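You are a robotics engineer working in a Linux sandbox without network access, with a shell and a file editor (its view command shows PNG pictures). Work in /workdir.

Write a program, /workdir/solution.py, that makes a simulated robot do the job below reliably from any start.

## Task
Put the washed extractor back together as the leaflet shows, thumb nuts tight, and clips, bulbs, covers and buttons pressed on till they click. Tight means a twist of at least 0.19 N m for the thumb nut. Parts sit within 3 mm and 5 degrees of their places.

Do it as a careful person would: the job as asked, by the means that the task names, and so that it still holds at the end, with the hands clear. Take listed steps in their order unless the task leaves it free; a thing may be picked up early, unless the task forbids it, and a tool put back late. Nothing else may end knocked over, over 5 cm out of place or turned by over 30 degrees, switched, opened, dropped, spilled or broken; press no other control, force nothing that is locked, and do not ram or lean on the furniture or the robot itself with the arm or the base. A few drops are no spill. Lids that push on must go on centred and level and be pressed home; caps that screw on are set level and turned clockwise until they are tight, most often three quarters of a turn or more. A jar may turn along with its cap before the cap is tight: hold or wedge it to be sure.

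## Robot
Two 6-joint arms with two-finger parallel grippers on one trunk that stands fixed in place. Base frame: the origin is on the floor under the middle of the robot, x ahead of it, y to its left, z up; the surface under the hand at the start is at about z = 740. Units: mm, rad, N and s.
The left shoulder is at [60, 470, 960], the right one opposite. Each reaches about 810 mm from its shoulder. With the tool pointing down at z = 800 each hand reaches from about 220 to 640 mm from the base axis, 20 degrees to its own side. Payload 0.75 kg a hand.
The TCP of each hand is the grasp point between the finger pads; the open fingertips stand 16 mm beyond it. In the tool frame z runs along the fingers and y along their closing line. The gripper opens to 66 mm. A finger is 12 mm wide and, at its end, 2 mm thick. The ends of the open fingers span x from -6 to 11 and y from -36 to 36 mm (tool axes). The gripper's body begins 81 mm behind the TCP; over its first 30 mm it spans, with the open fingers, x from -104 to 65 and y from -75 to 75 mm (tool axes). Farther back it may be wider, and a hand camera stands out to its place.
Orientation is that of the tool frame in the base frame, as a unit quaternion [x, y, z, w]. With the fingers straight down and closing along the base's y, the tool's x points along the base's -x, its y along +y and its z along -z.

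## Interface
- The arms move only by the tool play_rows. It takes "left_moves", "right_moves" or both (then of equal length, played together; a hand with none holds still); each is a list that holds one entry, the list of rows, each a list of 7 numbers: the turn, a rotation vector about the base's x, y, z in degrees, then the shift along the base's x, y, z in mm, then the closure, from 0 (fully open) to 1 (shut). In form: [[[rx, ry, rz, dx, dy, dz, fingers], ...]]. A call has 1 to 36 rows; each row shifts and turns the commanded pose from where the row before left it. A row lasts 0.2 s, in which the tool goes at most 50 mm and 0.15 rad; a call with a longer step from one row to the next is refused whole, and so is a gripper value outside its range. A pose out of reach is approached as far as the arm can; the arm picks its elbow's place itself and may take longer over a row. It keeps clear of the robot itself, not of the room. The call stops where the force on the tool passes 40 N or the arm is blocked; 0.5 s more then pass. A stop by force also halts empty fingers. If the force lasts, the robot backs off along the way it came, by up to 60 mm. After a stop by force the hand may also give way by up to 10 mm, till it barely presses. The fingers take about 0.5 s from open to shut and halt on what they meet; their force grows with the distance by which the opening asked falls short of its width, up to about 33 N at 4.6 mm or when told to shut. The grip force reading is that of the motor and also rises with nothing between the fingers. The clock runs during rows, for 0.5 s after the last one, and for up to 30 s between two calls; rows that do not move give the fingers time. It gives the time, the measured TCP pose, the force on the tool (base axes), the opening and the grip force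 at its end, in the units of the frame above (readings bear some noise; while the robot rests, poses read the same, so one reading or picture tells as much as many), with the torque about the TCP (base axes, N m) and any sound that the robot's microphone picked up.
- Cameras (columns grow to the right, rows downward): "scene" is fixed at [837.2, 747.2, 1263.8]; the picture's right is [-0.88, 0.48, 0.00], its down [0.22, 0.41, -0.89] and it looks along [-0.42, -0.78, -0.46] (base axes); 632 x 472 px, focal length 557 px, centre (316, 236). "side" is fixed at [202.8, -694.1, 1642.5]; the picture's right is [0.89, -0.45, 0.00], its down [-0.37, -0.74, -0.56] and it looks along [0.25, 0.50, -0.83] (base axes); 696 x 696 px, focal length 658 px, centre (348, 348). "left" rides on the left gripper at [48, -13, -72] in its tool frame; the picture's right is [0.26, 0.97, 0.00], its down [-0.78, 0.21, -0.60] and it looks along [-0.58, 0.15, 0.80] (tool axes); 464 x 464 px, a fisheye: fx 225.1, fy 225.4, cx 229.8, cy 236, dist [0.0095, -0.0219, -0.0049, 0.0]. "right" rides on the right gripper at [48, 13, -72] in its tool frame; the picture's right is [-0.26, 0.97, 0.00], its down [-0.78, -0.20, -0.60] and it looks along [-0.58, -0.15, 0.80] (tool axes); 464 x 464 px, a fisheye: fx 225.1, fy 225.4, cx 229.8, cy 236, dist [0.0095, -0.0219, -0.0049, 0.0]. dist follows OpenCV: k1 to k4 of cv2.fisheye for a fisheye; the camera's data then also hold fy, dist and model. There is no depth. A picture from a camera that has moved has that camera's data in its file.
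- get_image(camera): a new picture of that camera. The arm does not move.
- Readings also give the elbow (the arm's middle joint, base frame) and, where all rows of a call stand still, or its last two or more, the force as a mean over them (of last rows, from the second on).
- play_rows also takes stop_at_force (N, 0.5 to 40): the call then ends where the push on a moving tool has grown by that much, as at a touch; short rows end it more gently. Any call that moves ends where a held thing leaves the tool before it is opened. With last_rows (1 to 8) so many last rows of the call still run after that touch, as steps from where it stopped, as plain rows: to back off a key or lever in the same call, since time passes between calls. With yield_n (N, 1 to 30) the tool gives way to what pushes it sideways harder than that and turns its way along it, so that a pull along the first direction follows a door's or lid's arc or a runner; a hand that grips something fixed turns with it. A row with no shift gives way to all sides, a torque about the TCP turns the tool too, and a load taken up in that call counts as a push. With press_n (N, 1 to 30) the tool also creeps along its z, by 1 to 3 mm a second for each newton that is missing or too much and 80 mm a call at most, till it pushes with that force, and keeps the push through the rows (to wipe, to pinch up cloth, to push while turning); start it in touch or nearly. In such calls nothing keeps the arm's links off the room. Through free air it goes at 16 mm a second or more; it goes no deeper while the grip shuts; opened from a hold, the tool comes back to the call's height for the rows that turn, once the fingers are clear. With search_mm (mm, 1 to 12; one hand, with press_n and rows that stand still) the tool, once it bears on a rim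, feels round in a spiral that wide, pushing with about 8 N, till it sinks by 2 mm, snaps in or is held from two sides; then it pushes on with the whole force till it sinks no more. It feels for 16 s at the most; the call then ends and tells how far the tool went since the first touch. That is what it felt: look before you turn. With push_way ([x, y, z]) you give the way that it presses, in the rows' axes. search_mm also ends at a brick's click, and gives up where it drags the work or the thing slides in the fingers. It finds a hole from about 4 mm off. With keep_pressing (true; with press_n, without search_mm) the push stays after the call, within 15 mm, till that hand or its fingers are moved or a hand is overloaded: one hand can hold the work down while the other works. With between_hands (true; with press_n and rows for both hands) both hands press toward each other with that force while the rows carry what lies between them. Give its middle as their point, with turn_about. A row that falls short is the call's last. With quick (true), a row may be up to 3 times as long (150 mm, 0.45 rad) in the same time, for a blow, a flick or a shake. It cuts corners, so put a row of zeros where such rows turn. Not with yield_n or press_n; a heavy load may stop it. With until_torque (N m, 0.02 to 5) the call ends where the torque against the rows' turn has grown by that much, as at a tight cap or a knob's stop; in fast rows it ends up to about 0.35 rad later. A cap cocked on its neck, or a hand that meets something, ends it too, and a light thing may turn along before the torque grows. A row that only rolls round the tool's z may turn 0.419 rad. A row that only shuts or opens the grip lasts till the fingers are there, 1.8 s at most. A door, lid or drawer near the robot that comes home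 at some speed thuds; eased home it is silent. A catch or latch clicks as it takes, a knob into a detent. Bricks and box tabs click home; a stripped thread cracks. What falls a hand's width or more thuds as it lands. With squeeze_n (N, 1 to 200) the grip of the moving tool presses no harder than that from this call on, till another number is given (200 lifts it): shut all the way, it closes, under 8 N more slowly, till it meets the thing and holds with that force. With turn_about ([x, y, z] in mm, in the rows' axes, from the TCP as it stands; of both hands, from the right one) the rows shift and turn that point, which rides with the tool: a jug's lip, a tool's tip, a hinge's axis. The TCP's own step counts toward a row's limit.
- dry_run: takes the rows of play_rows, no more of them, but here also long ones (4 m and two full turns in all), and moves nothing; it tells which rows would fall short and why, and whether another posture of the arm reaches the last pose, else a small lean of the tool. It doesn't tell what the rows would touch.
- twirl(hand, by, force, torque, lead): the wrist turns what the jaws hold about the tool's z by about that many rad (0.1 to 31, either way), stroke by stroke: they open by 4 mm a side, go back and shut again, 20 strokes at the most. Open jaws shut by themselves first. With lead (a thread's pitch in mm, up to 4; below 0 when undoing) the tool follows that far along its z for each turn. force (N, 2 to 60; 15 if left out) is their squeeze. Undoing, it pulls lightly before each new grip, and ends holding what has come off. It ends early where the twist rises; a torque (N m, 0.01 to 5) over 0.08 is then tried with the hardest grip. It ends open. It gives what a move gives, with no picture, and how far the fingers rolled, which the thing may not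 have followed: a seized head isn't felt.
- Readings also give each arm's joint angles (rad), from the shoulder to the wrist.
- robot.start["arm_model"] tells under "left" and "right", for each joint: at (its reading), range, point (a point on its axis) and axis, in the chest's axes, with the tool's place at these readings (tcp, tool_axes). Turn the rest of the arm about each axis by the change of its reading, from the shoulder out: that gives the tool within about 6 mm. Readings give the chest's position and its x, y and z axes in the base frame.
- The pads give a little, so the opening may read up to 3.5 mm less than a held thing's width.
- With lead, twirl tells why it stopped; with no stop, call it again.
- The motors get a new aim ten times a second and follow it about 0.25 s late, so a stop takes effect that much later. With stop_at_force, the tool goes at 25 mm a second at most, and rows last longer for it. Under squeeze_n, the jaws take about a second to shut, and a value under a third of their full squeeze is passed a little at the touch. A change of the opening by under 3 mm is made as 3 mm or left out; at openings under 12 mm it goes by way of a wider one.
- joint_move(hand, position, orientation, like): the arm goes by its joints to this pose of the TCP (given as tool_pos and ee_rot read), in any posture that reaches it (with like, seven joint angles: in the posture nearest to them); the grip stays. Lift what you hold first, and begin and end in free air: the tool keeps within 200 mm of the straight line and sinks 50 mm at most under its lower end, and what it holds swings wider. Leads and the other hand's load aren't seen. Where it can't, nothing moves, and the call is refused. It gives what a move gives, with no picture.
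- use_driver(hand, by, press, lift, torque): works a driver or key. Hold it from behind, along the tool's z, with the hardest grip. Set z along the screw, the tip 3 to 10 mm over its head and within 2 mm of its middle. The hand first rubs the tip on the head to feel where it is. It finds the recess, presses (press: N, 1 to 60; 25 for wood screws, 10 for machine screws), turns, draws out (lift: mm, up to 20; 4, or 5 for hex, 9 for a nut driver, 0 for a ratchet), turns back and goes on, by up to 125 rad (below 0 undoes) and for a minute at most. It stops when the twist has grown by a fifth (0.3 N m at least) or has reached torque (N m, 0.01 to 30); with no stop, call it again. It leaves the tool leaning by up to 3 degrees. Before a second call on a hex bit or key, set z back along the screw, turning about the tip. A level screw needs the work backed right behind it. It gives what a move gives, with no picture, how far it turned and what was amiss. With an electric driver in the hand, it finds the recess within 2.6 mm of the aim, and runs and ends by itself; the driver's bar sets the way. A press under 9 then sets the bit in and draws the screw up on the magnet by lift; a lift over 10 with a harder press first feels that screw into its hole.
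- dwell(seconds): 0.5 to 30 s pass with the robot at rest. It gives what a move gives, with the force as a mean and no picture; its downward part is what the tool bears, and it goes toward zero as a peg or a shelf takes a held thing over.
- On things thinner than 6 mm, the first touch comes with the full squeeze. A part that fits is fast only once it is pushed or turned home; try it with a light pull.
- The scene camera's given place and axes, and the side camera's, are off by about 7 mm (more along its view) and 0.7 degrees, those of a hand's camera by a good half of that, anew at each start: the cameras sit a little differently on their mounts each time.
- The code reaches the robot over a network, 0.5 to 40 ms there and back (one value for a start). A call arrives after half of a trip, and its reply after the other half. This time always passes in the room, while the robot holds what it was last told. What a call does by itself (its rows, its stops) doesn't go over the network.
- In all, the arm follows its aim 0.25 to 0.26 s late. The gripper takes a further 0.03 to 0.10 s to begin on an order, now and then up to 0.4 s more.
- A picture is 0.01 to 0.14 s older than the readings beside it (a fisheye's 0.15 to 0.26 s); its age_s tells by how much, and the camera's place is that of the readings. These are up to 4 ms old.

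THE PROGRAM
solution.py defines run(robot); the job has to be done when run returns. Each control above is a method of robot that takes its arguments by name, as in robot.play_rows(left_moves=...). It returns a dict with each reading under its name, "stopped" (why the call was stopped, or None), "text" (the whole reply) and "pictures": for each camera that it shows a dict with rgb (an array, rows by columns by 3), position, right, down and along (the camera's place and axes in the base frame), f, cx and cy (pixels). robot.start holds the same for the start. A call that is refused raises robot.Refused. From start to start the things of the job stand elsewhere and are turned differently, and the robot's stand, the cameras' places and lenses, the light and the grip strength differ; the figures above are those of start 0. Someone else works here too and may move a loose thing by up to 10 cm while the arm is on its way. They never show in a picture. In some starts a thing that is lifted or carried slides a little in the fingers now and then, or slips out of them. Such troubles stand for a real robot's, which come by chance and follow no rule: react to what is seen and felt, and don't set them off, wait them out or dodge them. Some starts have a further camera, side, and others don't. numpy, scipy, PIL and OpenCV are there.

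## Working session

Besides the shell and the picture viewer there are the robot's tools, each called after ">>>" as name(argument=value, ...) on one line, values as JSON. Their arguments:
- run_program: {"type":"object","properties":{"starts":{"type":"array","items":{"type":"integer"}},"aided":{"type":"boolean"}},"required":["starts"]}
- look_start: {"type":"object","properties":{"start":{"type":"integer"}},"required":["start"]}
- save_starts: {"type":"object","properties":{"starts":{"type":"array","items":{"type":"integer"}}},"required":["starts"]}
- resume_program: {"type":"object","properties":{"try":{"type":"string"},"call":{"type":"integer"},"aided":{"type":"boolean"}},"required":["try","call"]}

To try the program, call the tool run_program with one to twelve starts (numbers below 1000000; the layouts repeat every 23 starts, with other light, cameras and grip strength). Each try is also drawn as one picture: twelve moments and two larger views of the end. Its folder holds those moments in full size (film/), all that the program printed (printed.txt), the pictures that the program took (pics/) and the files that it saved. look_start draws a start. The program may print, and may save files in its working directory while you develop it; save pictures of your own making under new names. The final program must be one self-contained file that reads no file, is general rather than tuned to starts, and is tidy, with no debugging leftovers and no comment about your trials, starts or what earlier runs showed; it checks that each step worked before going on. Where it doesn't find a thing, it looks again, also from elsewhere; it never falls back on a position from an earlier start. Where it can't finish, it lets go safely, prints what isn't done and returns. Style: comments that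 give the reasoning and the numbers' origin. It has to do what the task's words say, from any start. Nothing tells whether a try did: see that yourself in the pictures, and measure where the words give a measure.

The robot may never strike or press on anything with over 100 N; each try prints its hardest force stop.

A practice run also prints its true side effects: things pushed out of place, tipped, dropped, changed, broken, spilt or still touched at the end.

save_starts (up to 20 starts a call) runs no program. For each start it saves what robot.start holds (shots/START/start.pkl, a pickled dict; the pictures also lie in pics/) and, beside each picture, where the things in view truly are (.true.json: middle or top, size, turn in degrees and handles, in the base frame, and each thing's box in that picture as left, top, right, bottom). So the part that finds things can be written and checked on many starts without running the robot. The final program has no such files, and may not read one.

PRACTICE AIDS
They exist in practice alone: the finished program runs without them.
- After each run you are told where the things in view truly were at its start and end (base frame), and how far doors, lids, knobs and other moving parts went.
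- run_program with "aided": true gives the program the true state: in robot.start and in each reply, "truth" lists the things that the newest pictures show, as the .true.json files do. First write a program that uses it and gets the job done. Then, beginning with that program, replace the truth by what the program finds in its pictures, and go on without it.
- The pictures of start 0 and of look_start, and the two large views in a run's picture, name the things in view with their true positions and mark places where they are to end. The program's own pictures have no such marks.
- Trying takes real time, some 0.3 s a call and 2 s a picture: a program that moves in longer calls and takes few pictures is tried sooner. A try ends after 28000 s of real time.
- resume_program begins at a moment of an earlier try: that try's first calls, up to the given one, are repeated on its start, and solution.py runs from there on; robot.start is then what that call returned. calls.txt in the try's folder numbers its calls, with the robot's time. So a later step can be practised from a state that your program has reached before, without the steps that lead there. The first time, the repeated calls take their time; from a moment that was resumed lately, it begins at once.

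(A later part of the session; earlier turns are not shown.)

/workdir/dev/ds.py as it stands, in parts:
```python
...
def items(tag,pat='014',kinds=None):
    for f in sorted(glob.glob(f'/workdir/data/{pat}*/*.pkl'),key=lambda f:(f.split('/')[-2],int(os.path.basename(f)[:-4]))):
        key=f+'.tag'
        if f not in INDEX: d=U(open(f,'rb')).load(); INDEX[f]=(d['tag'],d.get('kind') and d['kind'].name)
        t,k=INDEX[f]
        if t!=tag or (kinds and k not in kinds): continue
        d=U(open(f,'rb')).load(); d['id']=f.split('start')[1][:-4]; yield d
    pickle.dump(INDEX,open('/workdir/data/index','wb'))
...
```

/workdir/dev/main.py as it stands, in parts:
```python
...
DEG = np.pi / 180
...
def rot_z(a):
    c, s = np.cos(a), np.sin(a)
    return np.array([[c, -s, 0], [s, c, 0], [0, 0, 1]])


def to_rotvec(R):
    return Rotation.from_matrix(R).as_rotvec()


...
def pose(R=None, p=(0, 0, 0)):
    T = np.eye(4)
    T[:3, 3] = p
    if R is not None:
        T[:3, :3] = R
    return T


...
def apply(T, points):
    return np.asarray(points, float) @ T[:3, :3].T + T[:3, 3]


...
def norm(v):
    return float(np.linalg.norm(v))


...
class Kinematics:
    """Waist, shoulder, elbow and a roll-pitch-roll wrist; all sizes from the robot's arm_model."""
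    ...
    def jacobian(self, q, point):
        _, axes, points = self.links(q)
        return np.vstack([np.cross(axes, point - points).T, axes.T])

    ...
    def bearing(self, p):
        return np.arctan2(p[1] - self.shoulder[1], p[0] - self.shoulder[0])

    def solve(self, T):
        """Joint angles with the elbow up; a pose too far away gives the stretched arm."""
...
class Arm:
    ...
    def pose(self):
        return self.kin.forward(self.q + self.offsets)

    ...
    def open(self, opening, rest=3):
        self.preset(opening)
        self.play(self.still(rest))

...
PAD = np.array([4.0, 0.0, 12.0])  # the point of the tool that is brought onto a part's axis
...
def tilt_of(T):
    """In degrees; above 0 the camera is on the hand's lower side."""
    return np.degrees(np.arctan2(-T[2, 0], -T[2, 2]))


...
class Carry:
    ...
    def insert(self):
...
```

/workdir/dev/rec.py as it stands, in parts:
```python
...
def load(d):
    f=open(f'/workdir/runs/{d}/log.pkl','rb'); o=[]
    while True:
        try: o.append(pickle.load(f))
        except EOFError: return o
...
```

```bash
cd /workdir; cat src/80_carry.py src/90_job.py
```

```text
# ----------------------------------------------------------------------------------------------
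# Handling one part
# ----------------------------------------------------------------------------------------------

class Setback(Exception):
    """Something didn't work out; the hands are empty and the step can be planned anew."""


class GiveUp(Exception):
    """The job can't be finished."""


class Carry:
    """One move of a part: picked up, brought along, and set down or put into its seat."""

    def __init__(self, job, part, move):
        self.job, self.scene, self.part, self.kind = job, job.scene, part, part.kind
        self.move, self.arm, self.seat = move, move.arm, move.seat
        self.body = job.scene.body  # as this arm sees it, which makes up for the errors of its readings
        self.hold = None  # the part's pose in the tool frame

    # ---- taking

    def find(self):
        """Look for the loose part where it was last seen, and round about."""
        part, picture, things = self.part, self.arm.look(), self.scene.things(self.part)
        seen = fit_resting(picture, self.kind, part.pose, things, (10, 6, 4, 3, 2))
        if seen.merit < 0.6:
            others = [p for p in self.scene.loose if p is not part and p.kind is self.kind]
            near = [s for s in detect(picture, [self.kind], part.middle, 160, things) if not any(overlap(s, p) for p in others)]
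            seen = max([seen, *near], key=lambda s: s.merit)
        before, now = part.pose, aligned(self.kind, seen.pose, part.pose)
        note(self.arm, picture, "find", (self.kind, seen.pose), merit=seen.merit, moved=gap(before, now))
        if seen.merit < 0.35:
            self.arm.failed.append(self.move.pick.tool)
            self.job.lose(part, part.middle, "isn't where it was")
        part.pose = now
        if norm(gap(before, now) * [1, 1, 1, 60, 60, 60]) > 12:
            raise Setback(f"the {self.kind.name} has moved")

    def pick(self):
        arm, part, grip = self.arm, self.part, self.move.pick
        aim = inverse(part.pose) @ grip.tool
        arm.preset(grip.opening)
        self.job.travel(arm, raised(grip.tool, 75))
        self.find()
        arm.line(raised(part.pose @ aim, 28))
        arm.settle(raised(part.pose @ aim, 28), PAD, 3.0, 1)
        self.find()
        self.close_on(part.pose @ aim)
        self.taken_at = arm.pose
        arm.line(raised(arm.pose, 26))
        self.check_hold()

    def take_again(self):
        """Grip the part where it stands in its seat."""
        arm, grip = self.arm, self.move.pick
        aim = inverse(self.part.pose) @ grip.tool
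        arm.preset(grip.opening)
        self.job.travel(arm, raised(grip.tool, 35))
        self.inspect(self.seat.rest)
        arm.steer(raised(self.part.pose @ aim, 15), PAD)
        self.close_on(self.part.pose @ aim)

    def close_on(self, tool):
        arm, grip = self.arm, self.move.pick
        arm.steer(tool, PAD)
        arm.settle(tool, PAD, 1.0, 3)
        straightened = turned(self.part.pose, rot_z(grip.askew), apply(tool, PAD))
        self.hold = inverse(tool) @ straightened
        self.hold[[0, 2], 3] = (inverse(arm.pose) @ straightened)[[0, 2], 3]  # the pads centre it along y
        missed = norm(apply(tool, PAD) - apply(arm.pose, PAD))
        if missed < 5:
            arm.shut()
        note(arm, None, "grip", off=gap(tool, arm.pose), missed=missed, width=arm.width, want=grip.width, force=arm.reply[arm.name + "_grip_force"])
        if missed >= 5 or not -5 < arm.width - grip.width < 2:  # the pads give by up to 3.5 mm
            arm.failed.append(grip.tool)
            self.let_go(grip.opening)
            raise Setback(f"no good grip on the {self.kind.name}")

    def check_hold(self):
        if self.arm.width < 0.5 * self.move.pick.width:
            self.job.lose(self.part, apply(self.arm.pose, PAD), "slipped out")

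    def let_go(self, opening):
        self.arm.open(opening)
        self.arm.line(raised(self.arm.pose, 35))

    # ---- carrying

    def bring(self, tool):
        self.job.travel(self.arm, tool, apply(self.hold, self.kind.rims[::3, :3]), self.part)
        self.check_hold()

    def look(self):
        """The part's pose in the fingers and the body's, from one picture. The part can slide
        between the pads and pivot about their closing line, but hardly otherwise."""
        picture, kind = self.arm.look(), self.kind
        guess, edges = picture.tool @ self.hold, kind.edges(picture, (), kind not in (COVER, GUARD, GREASE))
        fit = Fit(picture, guess, edges, (6, 4, 3, 2, 2), guess, [2, 0.7, 2, 0.7 * DEG, 1.5 * DEG, 1 * DEG], picture.tool[:3, :3])
        seen = inverse(picture.tool) @ fit.pose
        note(self.arm, picture, "sight", (kind, fit.pose), held=fit.support, slid=np.r_[(seen - self.hold)[:3, 3], to_rotvec(seen[:3, :3] @ self.hold[:3, :3].T)], w=self.arm.width)
        self.hold = seen
        if self.seat:
            self.body = self.job.see_body(picture, [(kind.solids, fit.pose)] + self.scene.covers(self.part))

    def set_down(self, tool, goal, opening):
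        """Leave the part at a resting place."""
        arm, middle = self.arm, (0, 0, self.kind.height / 2)
        self.bring(raised(tool, 30))
        self.look()
        tool = shifted(tool, apply(goal, middle) - apply(tool @ self.hold, middle))
        arm.steer(raised(tool, 8), PAD)
        arm.steer(raised(tool, -1), PAD)
        arm.settle(raised(tool, -1), PAD, 1.5, 1)
        note(arm, None, "rest", off=gap(tool, arm.pose))
        self.check_hold()
        self.part.pose = shifted(goal, (apply(arm.pose @ self.hold, middle) - apply(goal, middle)) * [1, 1, 0])
        self.let_go(opening)

    # ---- fitting

    def tool_at(self, z):
        return aligned(self.kind, self.body @ self.seat.at(z), self.move.place.tool @ self.hold) @ inverse(self.hold)

    def offset(self):
        """The foot's offset from the seat's axis and its height over the top face, by the readings."""
        return (inverse(self.body @ self.seat.at(0)) @ self.arm.pose @ self.hold)[:3, 3]

    def aim(self, z, within=None, tries=0):
        self.arm.steer(self.tool_at(z), self.hold[:3, 3])
        self.arm.settle(self.tool_at(z), self.hold[:3, 3], within, tries)
        self.check_hold()

    def lower(self, depth):
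        """Go down step by step, steering; gives the height at which the part stops."""
        z = self.offset()[2]
        while z > depth + 1.5:
            before = z
            self.aim(max(z - 8, depth - 2))
            z = self.offset()[2]
            note(self.arm, None, "lower", at=self.offset())
            if z > before - 1.5:
                break
        return z

    def offer(self):
        """From over the seat, put the part in; tells whether it went in."""
        arm, seat = self.arm, self.seat
        depth = seat.rest + self.move.place.lift
        self.aim(seat.mouth + 13, 2.0, 2)
        self.look()
        self.aim(seat.mouth + 3, 0.8, 4)
        note(arm, None, "offered", at=self.offset())
        if self.lower(depth) > depth + 2:
            arm.press(8, search=3)
            arm.ease()
            self.check_hold()
            note(arm, None, "searched", at=self.offset())
            if self.offset()[2] < seat.mouth - 3:
                self.lower(depth)
        off = self.offset()
        return -4 < off[2] - depth < 2.5 and norm(off[:2]) < 4.5

    def insert(self):
        self.bring(self.tool_at(self.seat.mouth + 30))
        self.look()
        self.arm.sounds = ""
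        if not any(self.offer() for _ in range(3)):
            self.arm.failed.append(self.move.place.tool)
            return False
        return True

    @property
    def clicked(self):
        return self.arm.sounds.rfind("snap") > self.arm.sounds.rfind("pop")

    def press_home(self):
        """Push fits take up to 30 N."""
        for force in (25, 30):
            if not self.clicked:
                self.arm.press(force)
                note(self.arm, None, "pressed", at=self.offset(), F=self.arm.force, w=self.arm.width)
        self.arm.ease()

    def inspect(self, z):
        """See the part in its seat, at about this height; gives its offset as offset() does."""
        picture, kind, seat = self.arm.look(), self.kind, self.seat
        self.body = self.job.see_body(picture, [(kind.solids, self.body @ seat.at(z))] + self.scene.covers(self.part))
        guess = self.body @ seat.at(z)
        edges = kind.edges(picture, [(BODY, self.body)] if z >= 0 else [], kind not in (COVER, GUARD, GREASE))
        fit = Fit(picture, guess, edges, (10, 6, 4, 3, 2), guess, [0.5, 0.5, 5, 0.01, 0.01, 0.02])
        off = (inverse(self.body @ seat.at(0)) @ fit.pose)[:3, 3]
        note(self.arm, picture, "inspect", (kind, fit.pose), self.body, at=off, want=float(z), sup=fit.support, truth=guess)
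        self.part.pose = guess
        return off


class Screwing(Carry):
    """Turning a thumb nut down, stroke by stroke. Its thread has a pitch of 1 mm."""

    def __init__(self, job, nut, sweep, seat):
        super().__init__(job, nut, Move(sweep.arm, Grip(0, None, 0), Grip(0, None, 0), None, seat))
        self.sweep, self.z, self.heading = sweep, seat.rest, sweep.high
        self.hold = inverse(grasp(NUT, 0, sweep.tilt))

    def tool(self, heading, z):
        return pose(rot_z(heading * DEG), apply(self.body, (*self.seat.place, z))) @ inverse(self.hold)

    def turn_to(self, heading, push=0.0):
        count = int(abs(heading - self.heading) / 8) + 2
        self.arm.follow([self.tool(h, self.z - push) for h in np.linspace(self.heading, heading, count)[1:]])
        self.heading = heading

    def stroke(self, high, low):
        """Clockwise from one heading to another; gives the twist that is left at the end."""
        arm = self.arm
        self.turn_to(high)
        arm.settle(self.tool(high, self.z), PAD, 0.8, 2)
        before = self.offset()
        arm.shut()
        start = self.twist()
        self.z = max(self.seat.depth, self.z - (high - low) / 360)
        self.turn_to(low, 1.5)
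        note(arm, None, "stroke", by=high - low, before=before, after=self.offset(), start=start, twist=self.twist(), F=arm.force, w=arm.width, truth=self.part.pose)
        arm.open(Sweep.OPENING, 2)

    def twist(self):
        arm = self.arm
        lever = (arm.pose[:3, 3] - apply(self.body, (*self.seat.place, 0))) / 1000
        return arm.reply[arm.name + "_wrist_torque"][2] + np.cross(lever, arm.force)[2]

    def tighten(self):
        arm, sweep, seat = self.arm, self.sweep, self.seat
        arm.preset(Sweep.OPENING)
        self.job.travel(arm, raised(self.tool(sweep.high, self.z), 35))
        self.inspect(self.z)
        arm.steer(raised(self.tool(sweep.high, self.z), 15), PAD)
        arm.steer(self.tool(sweep.high, self.z), PAD)
        middle, done = (sweep.high + sweep.low) / 2, 0.0
        while done < 7 * 360:
            half = min(sweep.high - middle, max(22.5, (5.6 * 360 - done) / 2))
            self.stroke(middle + half, middle - half)
            if (done + 2 * half) // 500 > done // 500:
                self.inspect(self.z)
            done += 2 * half
        self.let_go(Sweep.OPENING)
        self.inspect(seat.depth)


# ----------------------------------------------------------------------------------------------
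# The job
# ----------------------------------------------------------------------------------------------

CRUISE = TABLE + BODY_HEIGHT + 62  # over the lamp covers, with room for the arm's sag
NO_LOAD = np.zeros((0, 3))


def route(arm, goal, points, obstacles):
    """Up, across over everything and down again; nearer to the shoulder if the leaflet is in the way."""
    def lifted(T, back=0):
        T = shifted(T, -back * toward(arm.kin.bearing(T[:3, 3])))
        return arm.within_reach(raised(T, max(0, CRUISE - apply(T, points)[:, 2].min())), 2)

    def upright(T):
        return lifted(pose(tool_axes(heading_of(T), 0), arm.kin.shoulder + arm.kin.wrist(T) - arm.kin.hand * UP))

    best, start = None, arm.pose
    for straighten, back in itertools.product((False, True), (0, 50, 110, 180)):
        ends = [lifted(start, back), lifted(goal, back)]
        stops = [lifted(start), ends[0], *map(upright, ends[:2 * straighten]), ends[1], lifted(goal)]
        across = [lifted(T) for A, B in zip(stops, stops[1:]) if norm(gap(A, B)) > 0.01 for T in arm.kin.swing(A, B)]
        flaws = sum((arm.kin.solve(T)[4] < 10 * DEG) + (room(obstacles, apply(T, points), np.full(len(points), 12.0), 0) < 0) for T in across)
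        if best is None or flaws < best[0]:
            best = flaws, arm.kin.straight(start, stops[0], 35) + across + arm.kin.straight(stops[-1], goal, 35)
        if not flaws:
            break
    return best[1]


class Job:
    def __init__(self, robot):
        self.robot, self.scene = robot, None
        self.arms = [Arm(robot, name) for name in ("left", "right")]
        self.to_do = [list(seats) for seats in STEPS]
        self.lost_at = None

    # ---- moving about

    def travel(self, arm, goal, load=NO_LOAD, skip=None):
        for other in self.arms:
            if other is not arm and norm(gap(other.pose, other.parking)[:3]) > 40:
                self.travel(other, other.parking)
        points = np.vstack([hand_cloud(max(round(arm.width), 30))[0], load])
        arm.follow(route(arm, arm.within_reach(goal, 0), points, self.scene.obstacles(skip)))

    # ---- looking

    def look_round(self):
        body = locate_body(self.arms, self.robot)
        if body is None:
            raise GiveUp("the extractor isn't to be seen")
        pictures, body = survey(self.arms, body)
        leaflet = find_leaflet(pictures, body)
        things = [(BODY, body), (LEAFLET, leaflet)]
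        self.scene = Scene(body, leaflet, Ground(pictures, things))
        self.scene.loose = pool([s for picture in pictures for s in look_at_all(picture, COUNTS, things)], COUNTS)

    def see_body(self, picture, things):
        """The body's pose in a picture. It may have been pushed along, so the scene follows."""
        scene = self.scene
        fit = fit_body(picture, scene.body, [3] * 3 + [0.4 * DEG] * 3, (7, 4, 3, 2, 2), things)
        if fit.support < 0.55:
            wide = search_body(picture, [scene.body], things)
            fit = wide if wide.support > fit.support + 0.15 else fit
        off = gap(scene.body, fit.pose)
        note(None, None, "body", sup=fit.support, n=fit.count, off=off)
        if fit.support > 0.6:
            scene.body = scene.body @ small(0.5 * off * [1, 1, 0, 0, 0, 1])
        return fit.pose

    def lose(self, part, place, how):
        self.scene.loose.remove(part)
        self.lost_at = place
        raise Setback(f"the {part.kind.name} {how}")

    def search(self):
        """Look for the missing parts from spot to spot, first where one was lost."""
        scene = self.scene
        centre = scene.body[:3, 3] if self.lost_at is None else self.lost_at
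        spots = sorted(level_grid((330, -560), (640, 561), TABLE + 150, 140).reshape(-1, 3), key=lambda p: norm((p - centre)[:2]))
        for spot in [np.array([*centre[:2], TABLE + 150])] + spots:
            if not scene.missing():
                return
            arm = min(self.arms, key=lambda arm: norm(spot - arm.kin.shoulder))
            arm.preset(FULL_OPENING)
            tilt = np.interp(norm((spot - arm.kin.shoulder)[:2]), (500, 700), (0, 25)) * DEG
            self.travel(arm, arm.within_reach(pose(tool_axes(arm.kin.bearing(spot), tilt), spot)))
            picture = arm.look()
            found = pool(look_at_all(picture, scene.missing(), scene.things()), scene.missing(), scene.loose)
            note(arm, picture, "search", found and (found[0].kind, found[0].pose), found=[(s.kind.name, s.pose[:3, 3].round().tolist(), round(float(s.merit), 2)) for s in found])
            scene.loose += found

    # ---- working

    def advance(self, seats):
        """One move toward filling these seats."""
        if self.scene.missing():
            self.search()
        chosen = choose(self.scene, self.arms, seats)
        if not chosen:
            raise GiveUp(f"no {seats[0].kind.name} is in sight and in reach")
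        part, move = chosen
        note(move.arm, None, "MOVE", (part.kind, None), at=part.pose[:3, 3], tilts=np.array([tilt_of(move.pick.tool), tilt_of(move.place.tool)]), cost=move.cost, to="seat" if move.seat else move.goal[:3, 3])
        carry, home = Carry(self, part, move), part.pose
        carry.pick()
        if not move.seat:
            return carry.set_down(move.place.tool, move.goal, move.place.opening)
        if not carry.insert():
            carry.set_down(carry.taken_at, part.pose, move.pick.opening)
            raise Setback(f"the {part.kind.name} doesn't go in")
        self.make_fast(carry)
        self.scene.loose.remove(part)
        self.scene.fitted.append(Sighting(part.kind, move.seat.at(move.seat.depth), 1.0))
        seats.remove(move.seat)

    def make_fast(self, carry):
        """Press home or tighten a part that is in its seat, let go of it and look at it."""
        part, seat = carry.part, carry.seat
        for attempt in range(4):
            if part.kind in CLICKING and (attempt or part.kind is not BULB):
                carry.press_home()
            carry.let_go(carry.move.place.opening)
            carry.inspect(seat.rest)
            if part.kind not in CLICKING or carry.clicked:
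                break
            move = second_grip(self.scene, self.arms, part, seat)
            if not move or attempt == 3:
                raise GiveUp(f"the {part.kind.name} doesn't click")
            note(move.arm, None, "AGAIN", tilt=tilt_of(move.pick.tool))
            carry = Carry(self, part, move)
            carry.arm.sounds = ""
            carry.take_again()
            if attempt:
                carry.arm.failed.append(move.pick.tool)
                carry.insert()
        if part.kind is NUT:
            sweep = best_sweep(self.scene, self.arms, part, seat)
            if not sweep:
                raise GiveUp("there is no room to turn the thumb nut")
            note(sweep.arm, None, "SWEEP", tilt=sweep.tilt, by=sweep.high - sweep.low, cost=sweep.cost)
            Screwing(self, part, sweep, seat).tighten()

    def fill(self, seats):
        for _ in range(8 * len(seats)):
            try:
                self.advance(seats)
            except Setback as reason:
                print("trying again:", reason)
                note(None, None, "SETBACK", why=reason)
            if not seats:
                return
        raise GiveUp(f"too many setbacks with the {seats[0].kind.name}")

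    def stand_clear(self):
        for arm in self.arms:
            if self.scene:
                self.travel(arm, arm.parking)


def run(robot):
    job = Job(robot)
    try:
        job.look_round()
        for seats in job.to_do:
            job.fill(seats)
        print("the extractor is together")
    except GiveUp as reason:
        print(f"stopped: {reason}; not done:", ", ".join(seat.kind.name for seats in job.to_do for seat in seats))
    job.stand_clear()
```

```bash
cd /workdir; cat dev/harness.py; cat dev/notes.py; cat tools/ev.sh; cat dev/plan.py; ls runs; df -h . | tail -1; nproc; free -g
```

```text
"""dev only: notes, overlays, checkpoints"""
import os; os.environ['OPENBLAS_NUM_THREADS']='1'
import sys,pickle,glob,time,traceback,itertools; sys.path.insert(0,'/workdir/dev')
import main
from main import *
from rec import Rec
cv2.setNumThreads(1); np.set_printoptions(precision=1,suppress=True,linewidth=220)
S=dict(robot=None,f=None,n=0,base=0)
def fmt(v):
    if isinstance(v,np.ndarray):
        if v.shape==(6,): v=v/[1,1,1,DEG,DEG,DEG]
        return '['+' '.join(f'{x:.1f}' for x in v.ravel())+']'
    return f'{v:.2f}' if isinstance(v,(float,np.floating)) else str(v)
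def log(*a):
    if not S['f']: S['f']=open('notes.txt','w')
    r=S['robot']; print(f"{r.n+S['base']} t{r.t:.0f}",*a,file=S['f'],flush=True)
def note(arm,picture,tag,part=None,body_pose=None,**kw):
    if 'truth' in kw:
        T=kw.pop('truth'); r=S['robot']
        if r.truth is not None:
            if picture is None: r.get_image(camera=arm.name)
            c=[t for t in r.truth if norm(np.array(t['centre'][:2])-T[:2,3])<14 and (not part or part[0].name.split()[-1] in t['name']) and (part or 'nut' in t['name'])]
            kw['true']=' '.join(f"{t['centre']} y{t.get('yaw')} t{t.get('tilt')}".replace('.0','').replace(', ',',') for t in c)
    log(arm.name[0] if arm else '-',tag,part[0].name if part else '',' '.join(f'{k}={fmt(v)}' for k,v in kw.items()))
    if picture is not None:
        im=cv2.resize(picture.raw[...,::-1],None,fx=2,fy=2,interpolation=cv2.INTER_CUBIC)
        def dots(P,col):
            if len(P):
                for u in picture.pixels(P[:,:3]): cv2.circle(im,tuple(((u+.5)*2-.5).round().astype(int)),1,col,-1)
        if part and part[1] is not None:
            for E,t in part[0].edges(picture)(part[1]): dots(apply(part[1],E[:,:3]),(0,0,255))
        if body_pose is not None:
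            P=apply(body_pose,TOP_EDGES[:,:3]); dots(P[picture.sees(P)],(0,200,0))
        os.makedirs('o',exist_ok=True); cv2.imwrite(f"o/{S['robot'].n+S['base']:04d}_{tag}.jpg",im)
main.note=note; main.print=lambda *a:None
class Rec2(Rec):
    def __getattr__(s,name):
        call=Rec.__getattr__(s,name)
        def c(**kw):
            r=call(**kw)
            if name!='get_image':
                ex=[l for l in r['text'].split('\n') if l.strip() and not l.startswith(('time_s','left_','right_','chest','left joints','right joints','stops so far'))]
                if ex: log('   >',' | '.join(ex).replace('; the commanded pose is now the measured one','').replace(' tool went since the first touch','')[:300])
            return r
        return c
def wrap_robot(robot):
    S['robot']=Rec2(robot); return S['robot']
KINDS={k.name:k for k in COUNTS}
class P(pickle.Pickler):
    def persistent_id(s,o):
        if isinstance(o,Kind): return ('kind',o.name)
        if isinstance(o,Rec): return ('robot',)
        if isinstance(o,Seat): return ('seat',[x for st in STEPS for x in st].index(o))
class U(pickle.Unpickler):
    def persistent_load(s,i): return KINDS[i[1]] if i[0]=='kind' else S['robot'] if i[0]=='robot' else [x for st in STEPS for x in st][i[1]]
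def save(job,tag):
    n=S['robot'].n+S['base']; os.makedirs('ck',exist_ok=True)
    with open(f'ck/{n}.pkl','wb') as f: P(f).dump(job)
    log('== checkpoint',tag)
def restore(run,n):
    S['base']=n; return U(open(f'/workdir/runs/{run}/ck/{n}.pkl','rb')).load()
def full(robot,job=None):
    """the whole job, going on after a step that fails"""
    if job is None:
        robot=wrap_robot(robot); job=Job(robot); job.look_round(); sc=job.scene
        log('survey',len(sc.loose),sc.body[:2,3].round(),[(p.kind.name,p.pose[:2,3].round().tolist(),round(float(p.merit),2)) for p in sc.loose if p.merit<.6],[k.name for k in sc.missing()])
    sc=job.scene; bad=[]
    for seats in job.to_do:
        if not seats: continue
        save(job,seats[0].kind.name)
        try: job.fill(seats)
        except Exception as e:
            log('FAILED',e if isinstance(e,GiveUp) else traceback.format_exc()); bad.append(str(e)[:60])
            for a in job.arms:
                if a.closure==1: a.open(min(66,a.width+12)); a.line(raised(a.pose,35))
            for s in seats:
                P=[p for p in sc.loose if p.kind is s.kind]
                if P: sc.loose.remove(min(P,key=lambda p:norm(p.pose[:3,3]-(sc.body@s.at(0))[:3,3])))
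                sc.fitted.append(Sighting(s.kind,s.at(s.depth),1))
            seats.clear()
    save(job,'end'); job.stand_clear(); log('END',bad); print('END',bad)
import re,glob,numpy as np
def parse(run):
    out=[]
    for l in open(f'/workdir/runs/{run}/notes.txt'):
        m=re.match(r'(\d+) t(\d+) +(\S+) +(\S+)(.*)',l)
        if not m: continue
        rest=m[5]; name=re.split(r' \w+=',rest+' x=')[0].strip(); d=dict(n=int(m[1]),t=int(m[2]),arm=m[3],tag=m[4],name=name,line=l.strip(),run=run)
        for k,v in re.findall(r'(\w+)=(\[[^\]]*\]|\S+)',rest):
            try: d[k]=np.array([float(x) for x in re.split('[ ,]+',v.strip('[]'))]) if v[0]=='[' else float(v)
            except: d[k]=v
        out.append(d)
    return out
def runs(p): return sorted((g.split('/')[-2] for g in glob.glob(f'/workdir/runs/{p}*/notes.txt')),key=lambda r:int(r.split('start')[1]))
#!/bin/bash
# ev.sh RUN from to : compact notes between call numbers
awk -v a=$2 -v b=$3 '$1+0>=a && $1+0<=b && $1 ~ /^[0-9]+$/' /workdir/runs/$1/notes.txt | grep -v -e checkpoint | sed 's/stopped in row \([0-9]*\) ([a-z]* hand): it sank.*/sank/; s/ force=.*//; s/-0\.0\b/0/g; s/\.0\b//g; s/  */ /g; s/ thumb / /; s/ filter//' | cut -d' ' -f1,3- | awk '{ if ($3=="lower") {printf "%s", (l? "":$1" lower") substr($0,index($0,"at=")+3); l=1} else {if(l) print ""; l=0; print substr($0,1,200)} }'
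import os; os.environ['OPENBLAS_NUM_THREADS']='1'
import sys; sys.path.insert(0,'/workdir/dev')
from calib import *
K={k.name:k for k in COUNTS}
def scene_of(n):
    run=f'007_start{n}' if str(n).isdigit() else n; L=open(f'/workdir/runs/{run}/log.pkl','rb'); st=pickle.load(L)[2]
    if not str(n).isdigit():
        import harness,glob
        job=harness.restore(run,min(int(os.path.basename(f)[:-4]) for f in glob.glob(f'/workdir/runs/{run}/ck/*.pkl'))); return job.arms,job.scene
    arms=[Arm(Fake(st),h) for h in('left','right')]
    body,leaf,g,parts=pickle.load(open(f'/workdir/runs/{run}/scene.pkl','rb'))
    sc=Scene(body,leaf,g); sc.loose=[Sighting(K[n],T,1) for n,T in parts]
    return arms,sc
def d(m):
    f=lambda T:str(round(tilt_of(T)))
    return f"{m.arm.name[0]}{f(m.pick.tool)}"+(f"/{f(m.place.tool)}" if f(m.pick.tool)!=f(m.place.tool) else '')+(f'^{m.place.lift}' if m.place.lift else '')+(f'~{m.pick.askew/DEG:.0f}' if m.pick.askew else '')+('!' if m.pick.cost>110 else '')+('!!' if m.place.cost>150 else '')
if __name__=='__main__':
  for n in sys.argv[1:]:
    arms,sc=scene_of(n); t=time.time(); out=[]
    for step in STEPS:
        seats=list(step); k=0
        while seats:
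            kind=seats[0].kind; c=choose(sc,arms,seats); k+=1
            if not c or k>8:
                P=[p for p in sc.loose if p.kind is kind]
                out.append(kind.name[:5]+f' FAIL{[p.pose[:2,3].round().tolist() for p in P]}')
                for p,s in zip(P,seats): sc.loose.remove(p); sc.fitted.append(Sighting(kind,s.at(s.depth),1))
                break
            p,m=c; s=m.seat
            if not s: out.append(kind.name[:4]+' '+d(m)+f'>{m.goal[:3,3].round().astype(int).tolist()}'.replace(' ','')); p.pose=m.goal; continue
            out.append(kind.name[:4]+' '+d(m)); sc.loose.remove(p); sc.fitted.append(Sighting(kind,s.at(s.depth),1)); seats.remove(s)
    print(n,sc.body[:2,3].round(),f'{time.time()-t:.0f}s',' | '.join(out),flush=True)
003_start0
004_start10
004_start3
004_start4
005_start10
005_start3
006_start26
007_start0
007_start1
007_start10
007_start11
007_start2
007_start3
007_start4
007_start5
007_start6
007_start7
007_start8
007_start9
008_start1
008_start4
009_start0
009_start3
010_start0
011_start0
012_start3
013_start0
014_start12
014_start13
014_start14
014_start15
014_start16
014_start17
014_start18
014_start19
014_start20
014_start21
014_start22
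014_start31
/dev/vda        252G  8.4G   73G  11% /
2
               total        used        free      shared  buff/cache   available
Mem:               3           0           2           0           0           3
Swap:              0           0           0
```

View /workdir/start0/pics/000_side.png

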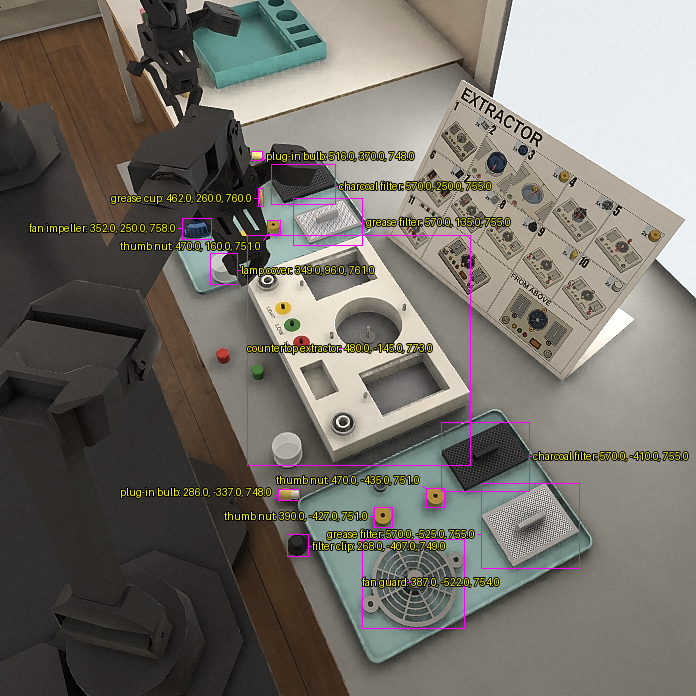

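```bash
cd /workdir; grep -n "pop" runs/014_start*/notes.txt | cut -c1-150; tools/ev.sh 014_start14 700 748; echo; tools/ev.sh 014_start15 580 597
```

```text
runs/014_start14/notes.txt:454:720 t1101    > heard: pop
runs/014_start14/notes.txt:473:742 t1127    > heard: pop
runs/014_start15/notes.txt:362:593 t870    > heard: pop
runs/014_start18/notes.txt:437:708 t1203    > heard: pop | stopped in row 6 (right hand): the force on the tool passed its limit at 42 N (the readings
runs/014_start18/notes.txt:703:1106 t1902    > heard: pop
701 l find green button merit=0.90 moved=[1.5 0.7 -1.4 0 0 0]
703 l find green button merit=0.94 moved=[0.1 -0.2 -0.2 0 0 0]
706 l grip off=[-0.5 -0.7 0.2 0 0.1 0] missed=0.86 width=18.40 want=20
709 l sight green button held=0.58 slid=[-0.4 0.5 -0.2 0.1 -0.1 0] w=18.40
709 - body sup=1.00 n=323 off=[-1.4 0.4 0 0.1 0 0.2]
712 l sight green button held=0.77 slid=[-0.3 0.1 0.3 0 -0.1 0] w=18.40
712 - body sup=1.00 n=332 off=[-0.9 -0.2 0 0 0.1 0.1]
716 l offered at=[-0.6 -0.1 13]
717 lower[-0.3 0.4 5.7][1.1 1.7 0.8]
719 > heard: snap
719 l pressed at=[3.9 4.2 -6.3] F=[-9.5 15.9 27.3] w=17.80
720 > heard: pop
721 > heard: snap
723 - body sup=0.99 n=320 off=[-0.6 0 0.7 0 0.1 0.1]
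723 l inspect green button at=[0 0.2 -2.8] want=1.00 sup=0.64 true=
723 l MOVE yellow button at=[430.3 263.2 743.2] tilts=[8 8] cost=39.36 to=seat
725 l find yellow button merit=0.91 moved=[0.5 -0.3 -1.4 0 -0.1 0]
727 l find yellow button merit=0.92 moved=[0.7 0.2 0 0 -0.1 0]
729 l grip off=[0.1 0.1 0.4 0.2 -0.8 0] missed=0.37 width=18.40 want=20
732 l sight yellow button held=0.75 slid=[-1.4 0.7 -0.7 0.1 -0.1 0] w=18.40
732 - body sup=0.93 n=269 off=[-0.3 -0.2 -1.1 0 0.1 0.1]
734 l sight yellow button held=0.58 slid=[0 0.1 -0.2 0 -0.1 0] w=18.40
734 - body sup=0.86 n=232 off=[0.3 -1.5 0.9 0.1 0.1 0.1]
737 l offered at=[0 0 15.4]
738 lower[-0.6 0.9 6.6][0.8 2.9 2.9][0.3 3.5 -1]
741 > heard: snap
741 l pressed at=[2.2 5.4 -6.7] F=[-6.4 10.7 25.6] w=17.80
742 > heard: pop
743 > heard: snap
745 - body sup=0.96 n=274 off=[-0.2 1.1 0.4 0 0 0]
745 l inspect yellow button at=[0.3 0 -2] want=1.00 sup=0.56 true=
747 END ["can't multiply sequence by non-int of type 'numpy.bool'", "can't multiply sequence by non-int of type 'numpy.bool'", 'too many setbacks with the bulb']

580 l grip off=[0.5 1.1 0.1 -0.5 -0.4 0.5] missed=1.24 width=19.00 want=20
583 l sight yellow button held=0.65 slid=[-0.7 0.5 -1.8 0.1 0.2 0] w=19.00
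583 - body sup=0.99 n=192 off=[-0.4 -0.7 -0.2 -0.1 0 0.1]
585 l sight yellow button held=0.56 slid=[-0.1 0.3 0 0.1 0.1 0] w=19.00
585 - body sup=0.91 n=163 off=[0.1 -0.7 0 0 0 0.1]
588 l offered at=[0.2 0.7 14.5]
589 lower[-1.5 -0.5 5.3][-0.4 1 3.8]
591 > the left: [1, -0.9, -8.1] | heard: snap | sank
592 l searched at=[1.1 3 -5]
593 > heard: pop
596 l sight yellow button held=0.52 slid=[-0.1 0 -0.1 0 0.1 0] w=18.50
596 - body sup=0.96 n=161 off=[-0.4 -0.4 0.1 0 0 0]
```

```bash
cd /workdir; tools/ev.sh 014_start18 700 712; echo; tools/ev.sh 014_start18 1098 1112; cat dev/rec.py; python3 - <<'E'
import pickle
f=open('/workdir/runs/014_start14/log.pkl','rb'); n=0
while True:
    try: e=pickle.load(f)
    except EOFError: break
    if 718<=n<=722: 
        print(n,e[0],{k:(v if 'moves' not in k else (len(v[0]),v[0][0])) for k,v in e[1].items()}); r=e[2]
        if 'left_tool_pos' in r: print('   ',r['left_tool_pos'],r['left_wrist_force'],r['left_width'],[l for l in r['text'].split('\n') if not l.startswith(('time_s','left','right','chest'))])
    n+=1
E
```

```text
701 r find bulb merit=0.79 moved=[-1.4 -0.5 2.7 -0.2 0 0]
703 > stopped in row 4 (right hand): the force on the tool passed its limit at 41 N (the readings are from after the stop)
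704 r find bulb merit=0.63 moved=[-1.2 -0.9 -0.2 0.9 0 0]
705 > stopped in row 6 (right hand): the force on the tool passed its limit at 44 N (the readings are from after the stop)
706 > stopped in row 7 (right hand): the force on the tool passed its limit at 45 N (the readings are from after the stop)
707 > stopped in row 6 (right hand): the force on the tool passed its limit at 41 N (the readings are from after the stop)
708 > heard: pop | stopped in row 6 (right hand): the force on the tool passed its limit at 42 N (the readings are from after the stop)
708 r grip off=[-40 12.7 -53.2 -1.5 -6.1 -0.5] missed=68.37 width=41.70 want=27.50
710 - SETBACK why=no good grip on the bulb
710 r MOVE bulb at=[349.2 30.6 750.5] tilts=[0 0] cost=382.80 to=[333.7 -220.5 748]
712 r find bulb merit=0.57 moved=[-0.1 1.9 1.6 -0.1 0 0]

1100 l offered at=[0.2 0.1 13.8]
1101 lower[-0.7 0 5.7][0.3 0.9 5.5]
1103 > the left: [2.8, -1.3, -9.3] | sank
1104 l searched at=[2.1 4.8 -3.8]
1105 > heard: snap
1106 > heard: pop
1108 l sight yellow button held=0.77 slid=[-0.4 -0.2 0.7 0 -0.1 0] w=17.90
1108 - body sup=0.93 n=247 off=[-7.6 -8.4 -2 -0.3 0.2 0.4]
1111 l offered at=[-0.5 -0.4 13.2]
1112 lower[1.4 0.9 10.3]import pickle,time,numpy as np
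class Rec:
    """logging proxy: replies (without pixels) go to log.pkl, one pickle per call"""
    def __init__(s,robot,echo=False):
        s.r=robot; s.start=robot.start; s.Refused=robot.Refused; s.f=open('log.pkl','wb'); s.n=0; s.echo=echo; s.truth=robot.start.get('truth'); s.t=0; s.tag=''
        pickle.dump(('start',{},robot.start,''),s.f)
    def __getattr__(s,name):
        def call(**kw):
            r=getattr(s.r,name)(**kw); s.n+=1; s.t=r.get('time_s',s.t)
            if r.get('truth'): s.truth=r['truth']
            pickle.dump((name,kw,{k:v for k,v in r.items() if k!="text" or name!="get_image"},s.tag),s.f); s.f.flush()
            if name!='get_image':
                ex=[l for l in r['text'].split('\n') if not l.startswith(('time_s','left_','right_','chest','left joints','right joints'))]
                if ex and s.echo: print(f'   [{s.n} {name} t={s.t}]',' | '.join(ex))
            return r
        return call
def load(d):
    f=open(f'/workdir/runs/{d}/log.pkl','rb'); o=[]
    while True:
        try: o.append(pickle.load(f))
        except EOFError: return o
class Replay:
    """gives the logged replies in order, whatever is asked"""
    def __init__(s,run):
        s.L=load(run); s.start=s.L[0][2]; s.i=0; s.Refused=RuntimeError; s.tag=''
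    def __getattr__(s,name):
        def call(**kw):
            s.i+=1
            while s.L[s.i][0]!=name: s.i+=1
            return s.L[s.i][2]
        return call
    def things(s):
        out={}
        for n,kw,r,t in s.L[:s.i+1]:
            for t in r.get('truth') or []: out[(t['name'],tuple(t['centre']))]=t
        return list(out.values())
718 play_rows {'left_moves': (2, [-0.03913512769354505, 0.0456406136680413, -0.05930511088140852, -0.25500219075070163, -0.005109935817593225, -6.660175994234805, 1.0])}
    [384.0, -56.0, 813.9] [1.6, -3.0, 2.8] 18.4 ['stops so far: 3, the hardest at 44 N']
719 play_rows {'left_moves': (12, [0, 0, 0, 0, 0, 0, 1.0]), 'press_n': 25, 'push_way': [0, 0, -1]}
    [386.1, -58.3, 806.8] [-9.5, 15.9, 27.3] 17.8 ['heard: snap', 'stops so far: 3, the hardest at 44 N']
720 play_rows {'left_moves': (5, [0, 0, 0, 0, 0, 0, 1.0]), 'press_n': 1, 'push_way': [0, 0, -1]}
    [385.1, -57.1, 806.9] [-0.5, 1.3, 0.8] 17.8 ['heard: pop', 'stops so far: 3, the hardest at 44 N']
721 play_rows {'left_moves': (3, [0, 0, 0, 0, 0, 0, 0.48484848484848486])}
    [380.7, -58.4, 807.0] [-0.9, -1.6, 4.4] 33.8 ['heard: snap', 'stops so far: 3, the hardest at 44 N']
722 play_rows {'left_moves': (3, [-0.8839166775289111, -0.5502152544113347, 0.06577842032372973, 1.6432725941637045, -2.507820000161871, 28.169018827916034, 0.48484848484848486])}
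    [378.6, -53.8, 828.3] [2.1, -3.7, -2.7] 34.0 ['stops so far: 3, the hardest at 44 N']
```

```bash
cd /workdir; cat dev/calib.py | head -30; cat > /tmp/pr.py <<'E'
import os; os.environ['OPENBLAS_NUM_THREADS']='1'
import sys,pickle,glob; sys.path.insert(0,'/workdir/dev')
from main import *
np.set_printoptions(precision=2,suppress=True,linewidth=200)
out=[]
for run in sorted(glob.glob('/workdir/runs/014_start*')):
    f=open(run+'/log.pkl','rb'); st=pickle.load(f)[2]; prev=st; n=0
    kin={h:Kinematics(st['arm_model'][h],np.array(st['chest position']).round()) for h in('left','right')}
    while True:
        try: name,kw,r,_=pickle.load(f)
        except EOFError: break
        n+=1
        if name!='play_rows': continue
        if kw.get('press_n'):
            h='left' if 'left_moves' in kw else 'right'
            T=lambda r:pose(Rotation.from_quat(r[h+'_ee_rot']).as_matrix(),r[h+'_tool_pos'])
            out.append(dict(run=run,n=n,h=h,kin=kin[h],A=T(prev),B=T(r),F0=np.r_[prev[h+'_wrist_force'],prev[h+'_wrist_torque']],F=np.r_[r[h+'_wrist_force'],r[h+'_wrist_torque']],press=kw['press_n'],search=kw.get('search_mm'),text=[l for l in r['text'].split('\n') if not l.startswith(('time_s','left_','right_','left j','right j','chest','stops'))],dt=r['time_s']-prev['time_s']))
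        prev={k:v for k,v in r.items() if k!='pictures'}
pickle.dump(out,open('/tmp/pr.pkl','wb')); print(len(out))
E
python3 /tmp/pr.py; cat > /tmp/pr2.py <<'E'
import sys,pickle; sys.path.insert(0,'/workdir/dev')
from main import *
np.set_printoptions(precision=2,suppress=True,linewidth=200)
out=[o for o in pickle.load(open('/tmp/pr.pkl','rb')) if o['press']==25]
K=np.array([43,265,227,10.4,37,10.4])
for o in out[::4]:
    kin=o['kin']; q=kin.solve(o['B']); b=kin.bearing(o['B'][:3,3]); R=rot_z(-b)
    J=kin.jacobian(q,apply(o['B'],PAD+[0,0,0])); J[:3]/=1000
    C=J@np.diag(1/K)@J.T
    f6=np.linalg.solve(C,[0,0,1,0,0,0])[:3]; f3=np.linalg.solve(C[:3,:3],[0,0,1])
    print(f"r{norm((o['B'][:3,3]-kin.shoulder)[:2]):.0f} t{tilt_of(o['B']):.0f} q6={q[5]/DEG:.0f}",R@o['F'][:3],R@o['F'][3:],'d',R@(o['B']-o['A'])[:3,3],R@to_rotvec(o['B'][:3,:3]@o['A'][:3,:3].T)/DEG,'| ratio',(R@o['F'][:3]/o['F'][2])[:2],(R@f6/f6[2])[:2],(R@f3/f3[2])[:2])
E
python3 /tmp/pr2.py
```

```text
import os; os.environ['OPENBLAS_NUM_THREADS']='1'
import sys,pickle,time; sys.path.insert(0,'/workdir/dev'); sys.path.insert(0,'/workdir/tools')
from main import *
from rec import load
from scipy.optimize import least_squares
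np.set_printoptions(precision=2,suppress=True,linewidth=200)
def dark(p):
    g=cv2.GaussianBlur(p.raw.max(2),(0,0),1.5); m=(g<62).astype(np.uint8)
    m=cv2.morphologyEx(m,cv2.MORPH_OPEN,np.ones((3,3)))
    n,l,st,_=cv2.connectedComponentsWithStats(m); big=np.isin(l,[i for i in range(1,n) if st[i,4]>3000])
    p.free&=1-cv2.dilate(big.astype(np.uint8),np.ones((7,7)))
class Fake:
    def __init__(s,st): s.start=st
def replay(run):
    L=load(run); st=L[0][2]; arms={h:Arm(Fake(st),h) for h in('left','right')}; pics=[]
    for n,kw,rep,t in L[1:]:
        if n=='get_image':
            h=kw['camera']
            if h in arms:
                a=arms[h]; p=Picture(rep['pictures'][h]); p.q=a.kin.solve(p.given@inverse(a.given_mount)); p.width=a.width; p.arm=a; p.tag=t; p.qr=a.q; pics.append(p)
        else:
            for a in arms.values(): a.read(rep)
    return st,arms,pics
def solve(arms,views,B):
    A=list(arms.values())
    def setp(x):
        for i,a in enumerate(A): a.offsets=x[12*i:12*i+6]*DEG; a.mount=a.given_mount@small(x[12*i+6:12*i+12]*[1,1,1,DEG,DEG,DEG])
        return pose(rot_z(yaw_of(B)+x[27]*DEG),[*(B[:2,3]+x[24:26]),792.3+x[26]])
    def res(x,raw=False):
        b=setp(x); r=[gap(inverse(M),inverse(b)@p.arm.kin.forward(p.q+p.arm.offsets)@p.arm.mount)/([.6]*3+[.15*DEG]*3) for p,M in views]
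610
r554 t2 q6=7 [-7.76  0.56 25.9 ] [-0.03  0.64 -0.01] d [ 1.34  0.57 -3.3 ] [ 0.06 -0.72  0.08] | ratio [-0.3   0.02] [-0.05  0.  ] [-0.44  0.  ]
r498 t-0 q6=4 [-11.15   0.68  25.9 ] [-0.08  0.41  0.05] d [ 4.35 -0.72 -4.9 ] [-0.07 -1.48 -0.17] | ratio [-0.43  0.03] [-0.19 -0.  ] [-0.37 -0.02]
r591 t10 q6=3 [-8.81  0.82 26.3 ] [0.1  0.59 0.11] d [ 2.78  0.68 -7.9 ] [ 0.12 -0.97 -0.14] | ratio [-0.34  0.03] [-0.03  0.  ] [-0.58  0.  ]
r542 t-1 q6=-4 [-11.52  -0.35  26.6 ] [-0.09  0.46 -0.05] d [ 2.2  -0.13 -4.4 ] [ 0.03 -1.23 -0.03] | ratio [-0.43 -0.01] [ 0.3  -0.01] [-0.37 -0.01]
r540 t1 q6=-0 [-13.37  -0.45  28.6 ] [-0.06  0.49 -0.01] d [ 2.63  0.74 -7.9 ] [ 0.1  -0.58 -0.01] | ratio [-0.47 -0.02] [-0.21 -0.  ] [-0.41 -0.01]
r537 t0 q6=-8 [-11.36  -0.    25.4 ] [0.04 0.46 0.03] d [ 2.42 -0.44 -2.9 ] [-0.02 -0.87  0.08] | ratio [-0.45 -0.  ] [ 0.11 -0.01] [-0.39 -0.01]
r500 t20 q6=2 [-10.96  -1.12  25.3 ] [-0.03  0.3  -0.07] d [ 3.05 -1.29 -5.9 ] [-0.11 -1.09 -0.08] | ratio [-0.43 -0.04] [-0.53 -0.  ] [-0.64  0.  ]
r543 t-3 q6=1 [-10.45  -0.64  25.5 ] [0.02 0.42 0.  ] d [ 1.55  0.17 -3.9 ] [ 0.04 -0.98 -0.02] | ratio [-0.41 -0.03] [ 0.14 -0.01] [-0.36 -0.01]
r568 t-1 q6=-6 [-20.16   0.44  26.  ] [0.11 0.18 0.14] d [ 2.48  0.21 -7.5 ] [-0.1  -0.92 -0.12] | ratio [-0.78  0.02] [ 0.42 -0.01] [-0.41 -0.01]
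r508 t3 q6=-4 [-7.65 -0.74 24.5 ] [ 0.12  0.55 -0.03] d [ 4.89 -0.03 -5.6 ] [-0.02 -1.6   0.02] | ratio [-0.31 -0.03] [-0.2  0. ] [-0.42  0.02]
r511 t1 q6=-6 [-5.72 -0.29 24.8 ] [-0.01  0.44 -0.02] d [ 3.02  0.33 -7.9 ] [ 0.12 -1.23  0.02] | ratio [-0.23 -0.01] [-0.13  0.  ] [-0.39  0.01]
r577 t2 q6=5 [-4.13  0.52 26.9 ] [ 0.01  0.64 -0.03] d [ 3.02  0.63 -6.  ] [ 0.12 -1.22  0.16] | ratio [-0.15  0.02] [0.63 0.03] [-0.45  0.02]
r540 t-0 q6=2 [-9.79 -0.18 27.  ] [-0.05  0.54  0.04] d [ 5.03  0.17 -4.5 ] [-0.03 -1.54 -0.04] | ratio [-0.36 -0.01] [ 0.12 -0.01] [-0.39 -0.02]
r402 t-2 q6=-17 [-9.02 -1.8  28.2 ] [-0.19  0.37  0.01] d [ 0.62  0.18 -3.3 ] [ 0.06 -0.58  0.02] | ratio [-0.32 -0.06] [-0.35 -0.01] [-0.3   0.03]
r373 t-1 q6=0 [-8.7  -0.54 28.5 ] [-0.01  0.47 -0.07] d [ 3.27  0.17 -5.6 ] [-0.01 -1.05  0.13] | ratio [-0.31 -0.02] [-0.38 -0.  ] [-0.28  0.01]
r370 t1 q6=2 [-8.65 -1.69 25.3 ] [0.12 0.35 0.03] d [  2.15   0.2  -10.6 ] [-0.08 -0.8   0.49] | ratio [-0.34 -0.07] [-0.4  -0.01] [-0.3   0.01]
r542 t-1 q6=1 [-9.51  0.71 26.8 ] [-0.12  0.41 -0.02] d [ 1.77 -0.23 -3.2 ] [-0.05 -0.84  0.21] | ratio [-0.35  0.03] [ 0.05 -0.01] [-0.39 -0.02]
r485 t1 q6=3 [-11.57  -0.1   27.5 ] [-0.07  0.47  0.09] d [ 3.18 -0.84 -5.  ] [-0.04 -1.08 -0.17] | ratio [-0.42 -0.  ] [-0.25 -0.  ] [-0.37 -0.02]
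r619 t17 q6=-15 [-14.55   0.74  25.6 ] [-0.38  0.57 -0.16] d [ 3.58  0.42 -7.5 ] [-0.09 -1.21  0.13] | ratio [-0.57  0.03] [ 0.25 -0.03] [-0.69 -0.03]
r402 t0 q6=3 [-9.24 -1.36 26.  ] [-0.02  0.36 -0.06] d [ 2.55 -0.87 -4.5 ] [ 0.01 -1.09 -0.14] | ratio [-0.36 -0.05] [-0.35 -0.  ] [-0.3  0. ]
r515 t0 q6=1 [-9.3  -0.34 28.1 ] [ 0.01  0.49 -0.05] d [ 1.74 -0.46 -5.2 ] [-0.18 -0.67  0.26] | ratio [-0.33 -0.01] [-0.34 -0.  ] [-0.38  0.  ]
r450 t1 q6=4 [-10.14  -0.56  27.3 ] [-0.04  0.53 -0.1 ] d [ 3.45 -0.06 -5.8 ] [-0.01 -1.06  0.  ] | ratio [-0.37 -0.02] [-0.35 -0.  ] [-0.35  0.  ]
r664 t28 q6=-5 [-25.66   0.71  26.5 ] [0.2  0.5  0.09] d [ 3.24  0.31 -5.9 ] [-0.15 -0.84  0.14] | ratio [-0.97  0.03] [-0.72 -0.01] [-0.96  0.01]
r654 t28 q6=-9 [-25.44  -1.11  25.8 ] [-0.11  0.55 -0.03] d [ 6.23  0.36 -3.1 ] [ 0.3  -2.09 -0.17] | ratio [-0.99 -0.04] [-0.46  0.  ] [-0.96 -0.  ]
r400 t-5 q6=-1 [-6.09 -3.06 25.4 ] [-0.13  0.19  0.  ] d [ 2.52 -1.52 -7.2 ] [ 0.29 -0.49 -0.1 ] | ratio [-0.24 -0.12] [-0.32 -0.  ] [-0.24  0.02]
r450 t2 q6=8 [-6.91 -1.11 24.9 ] [-0.12  0.46 -0.03] d [ 1.63 -0.04 -6.2 ] [-0.18 -0.67  0.37] | ratio [-0.28 -0.04] [-0.45 -0.  ] [-0.35  0.01]
```

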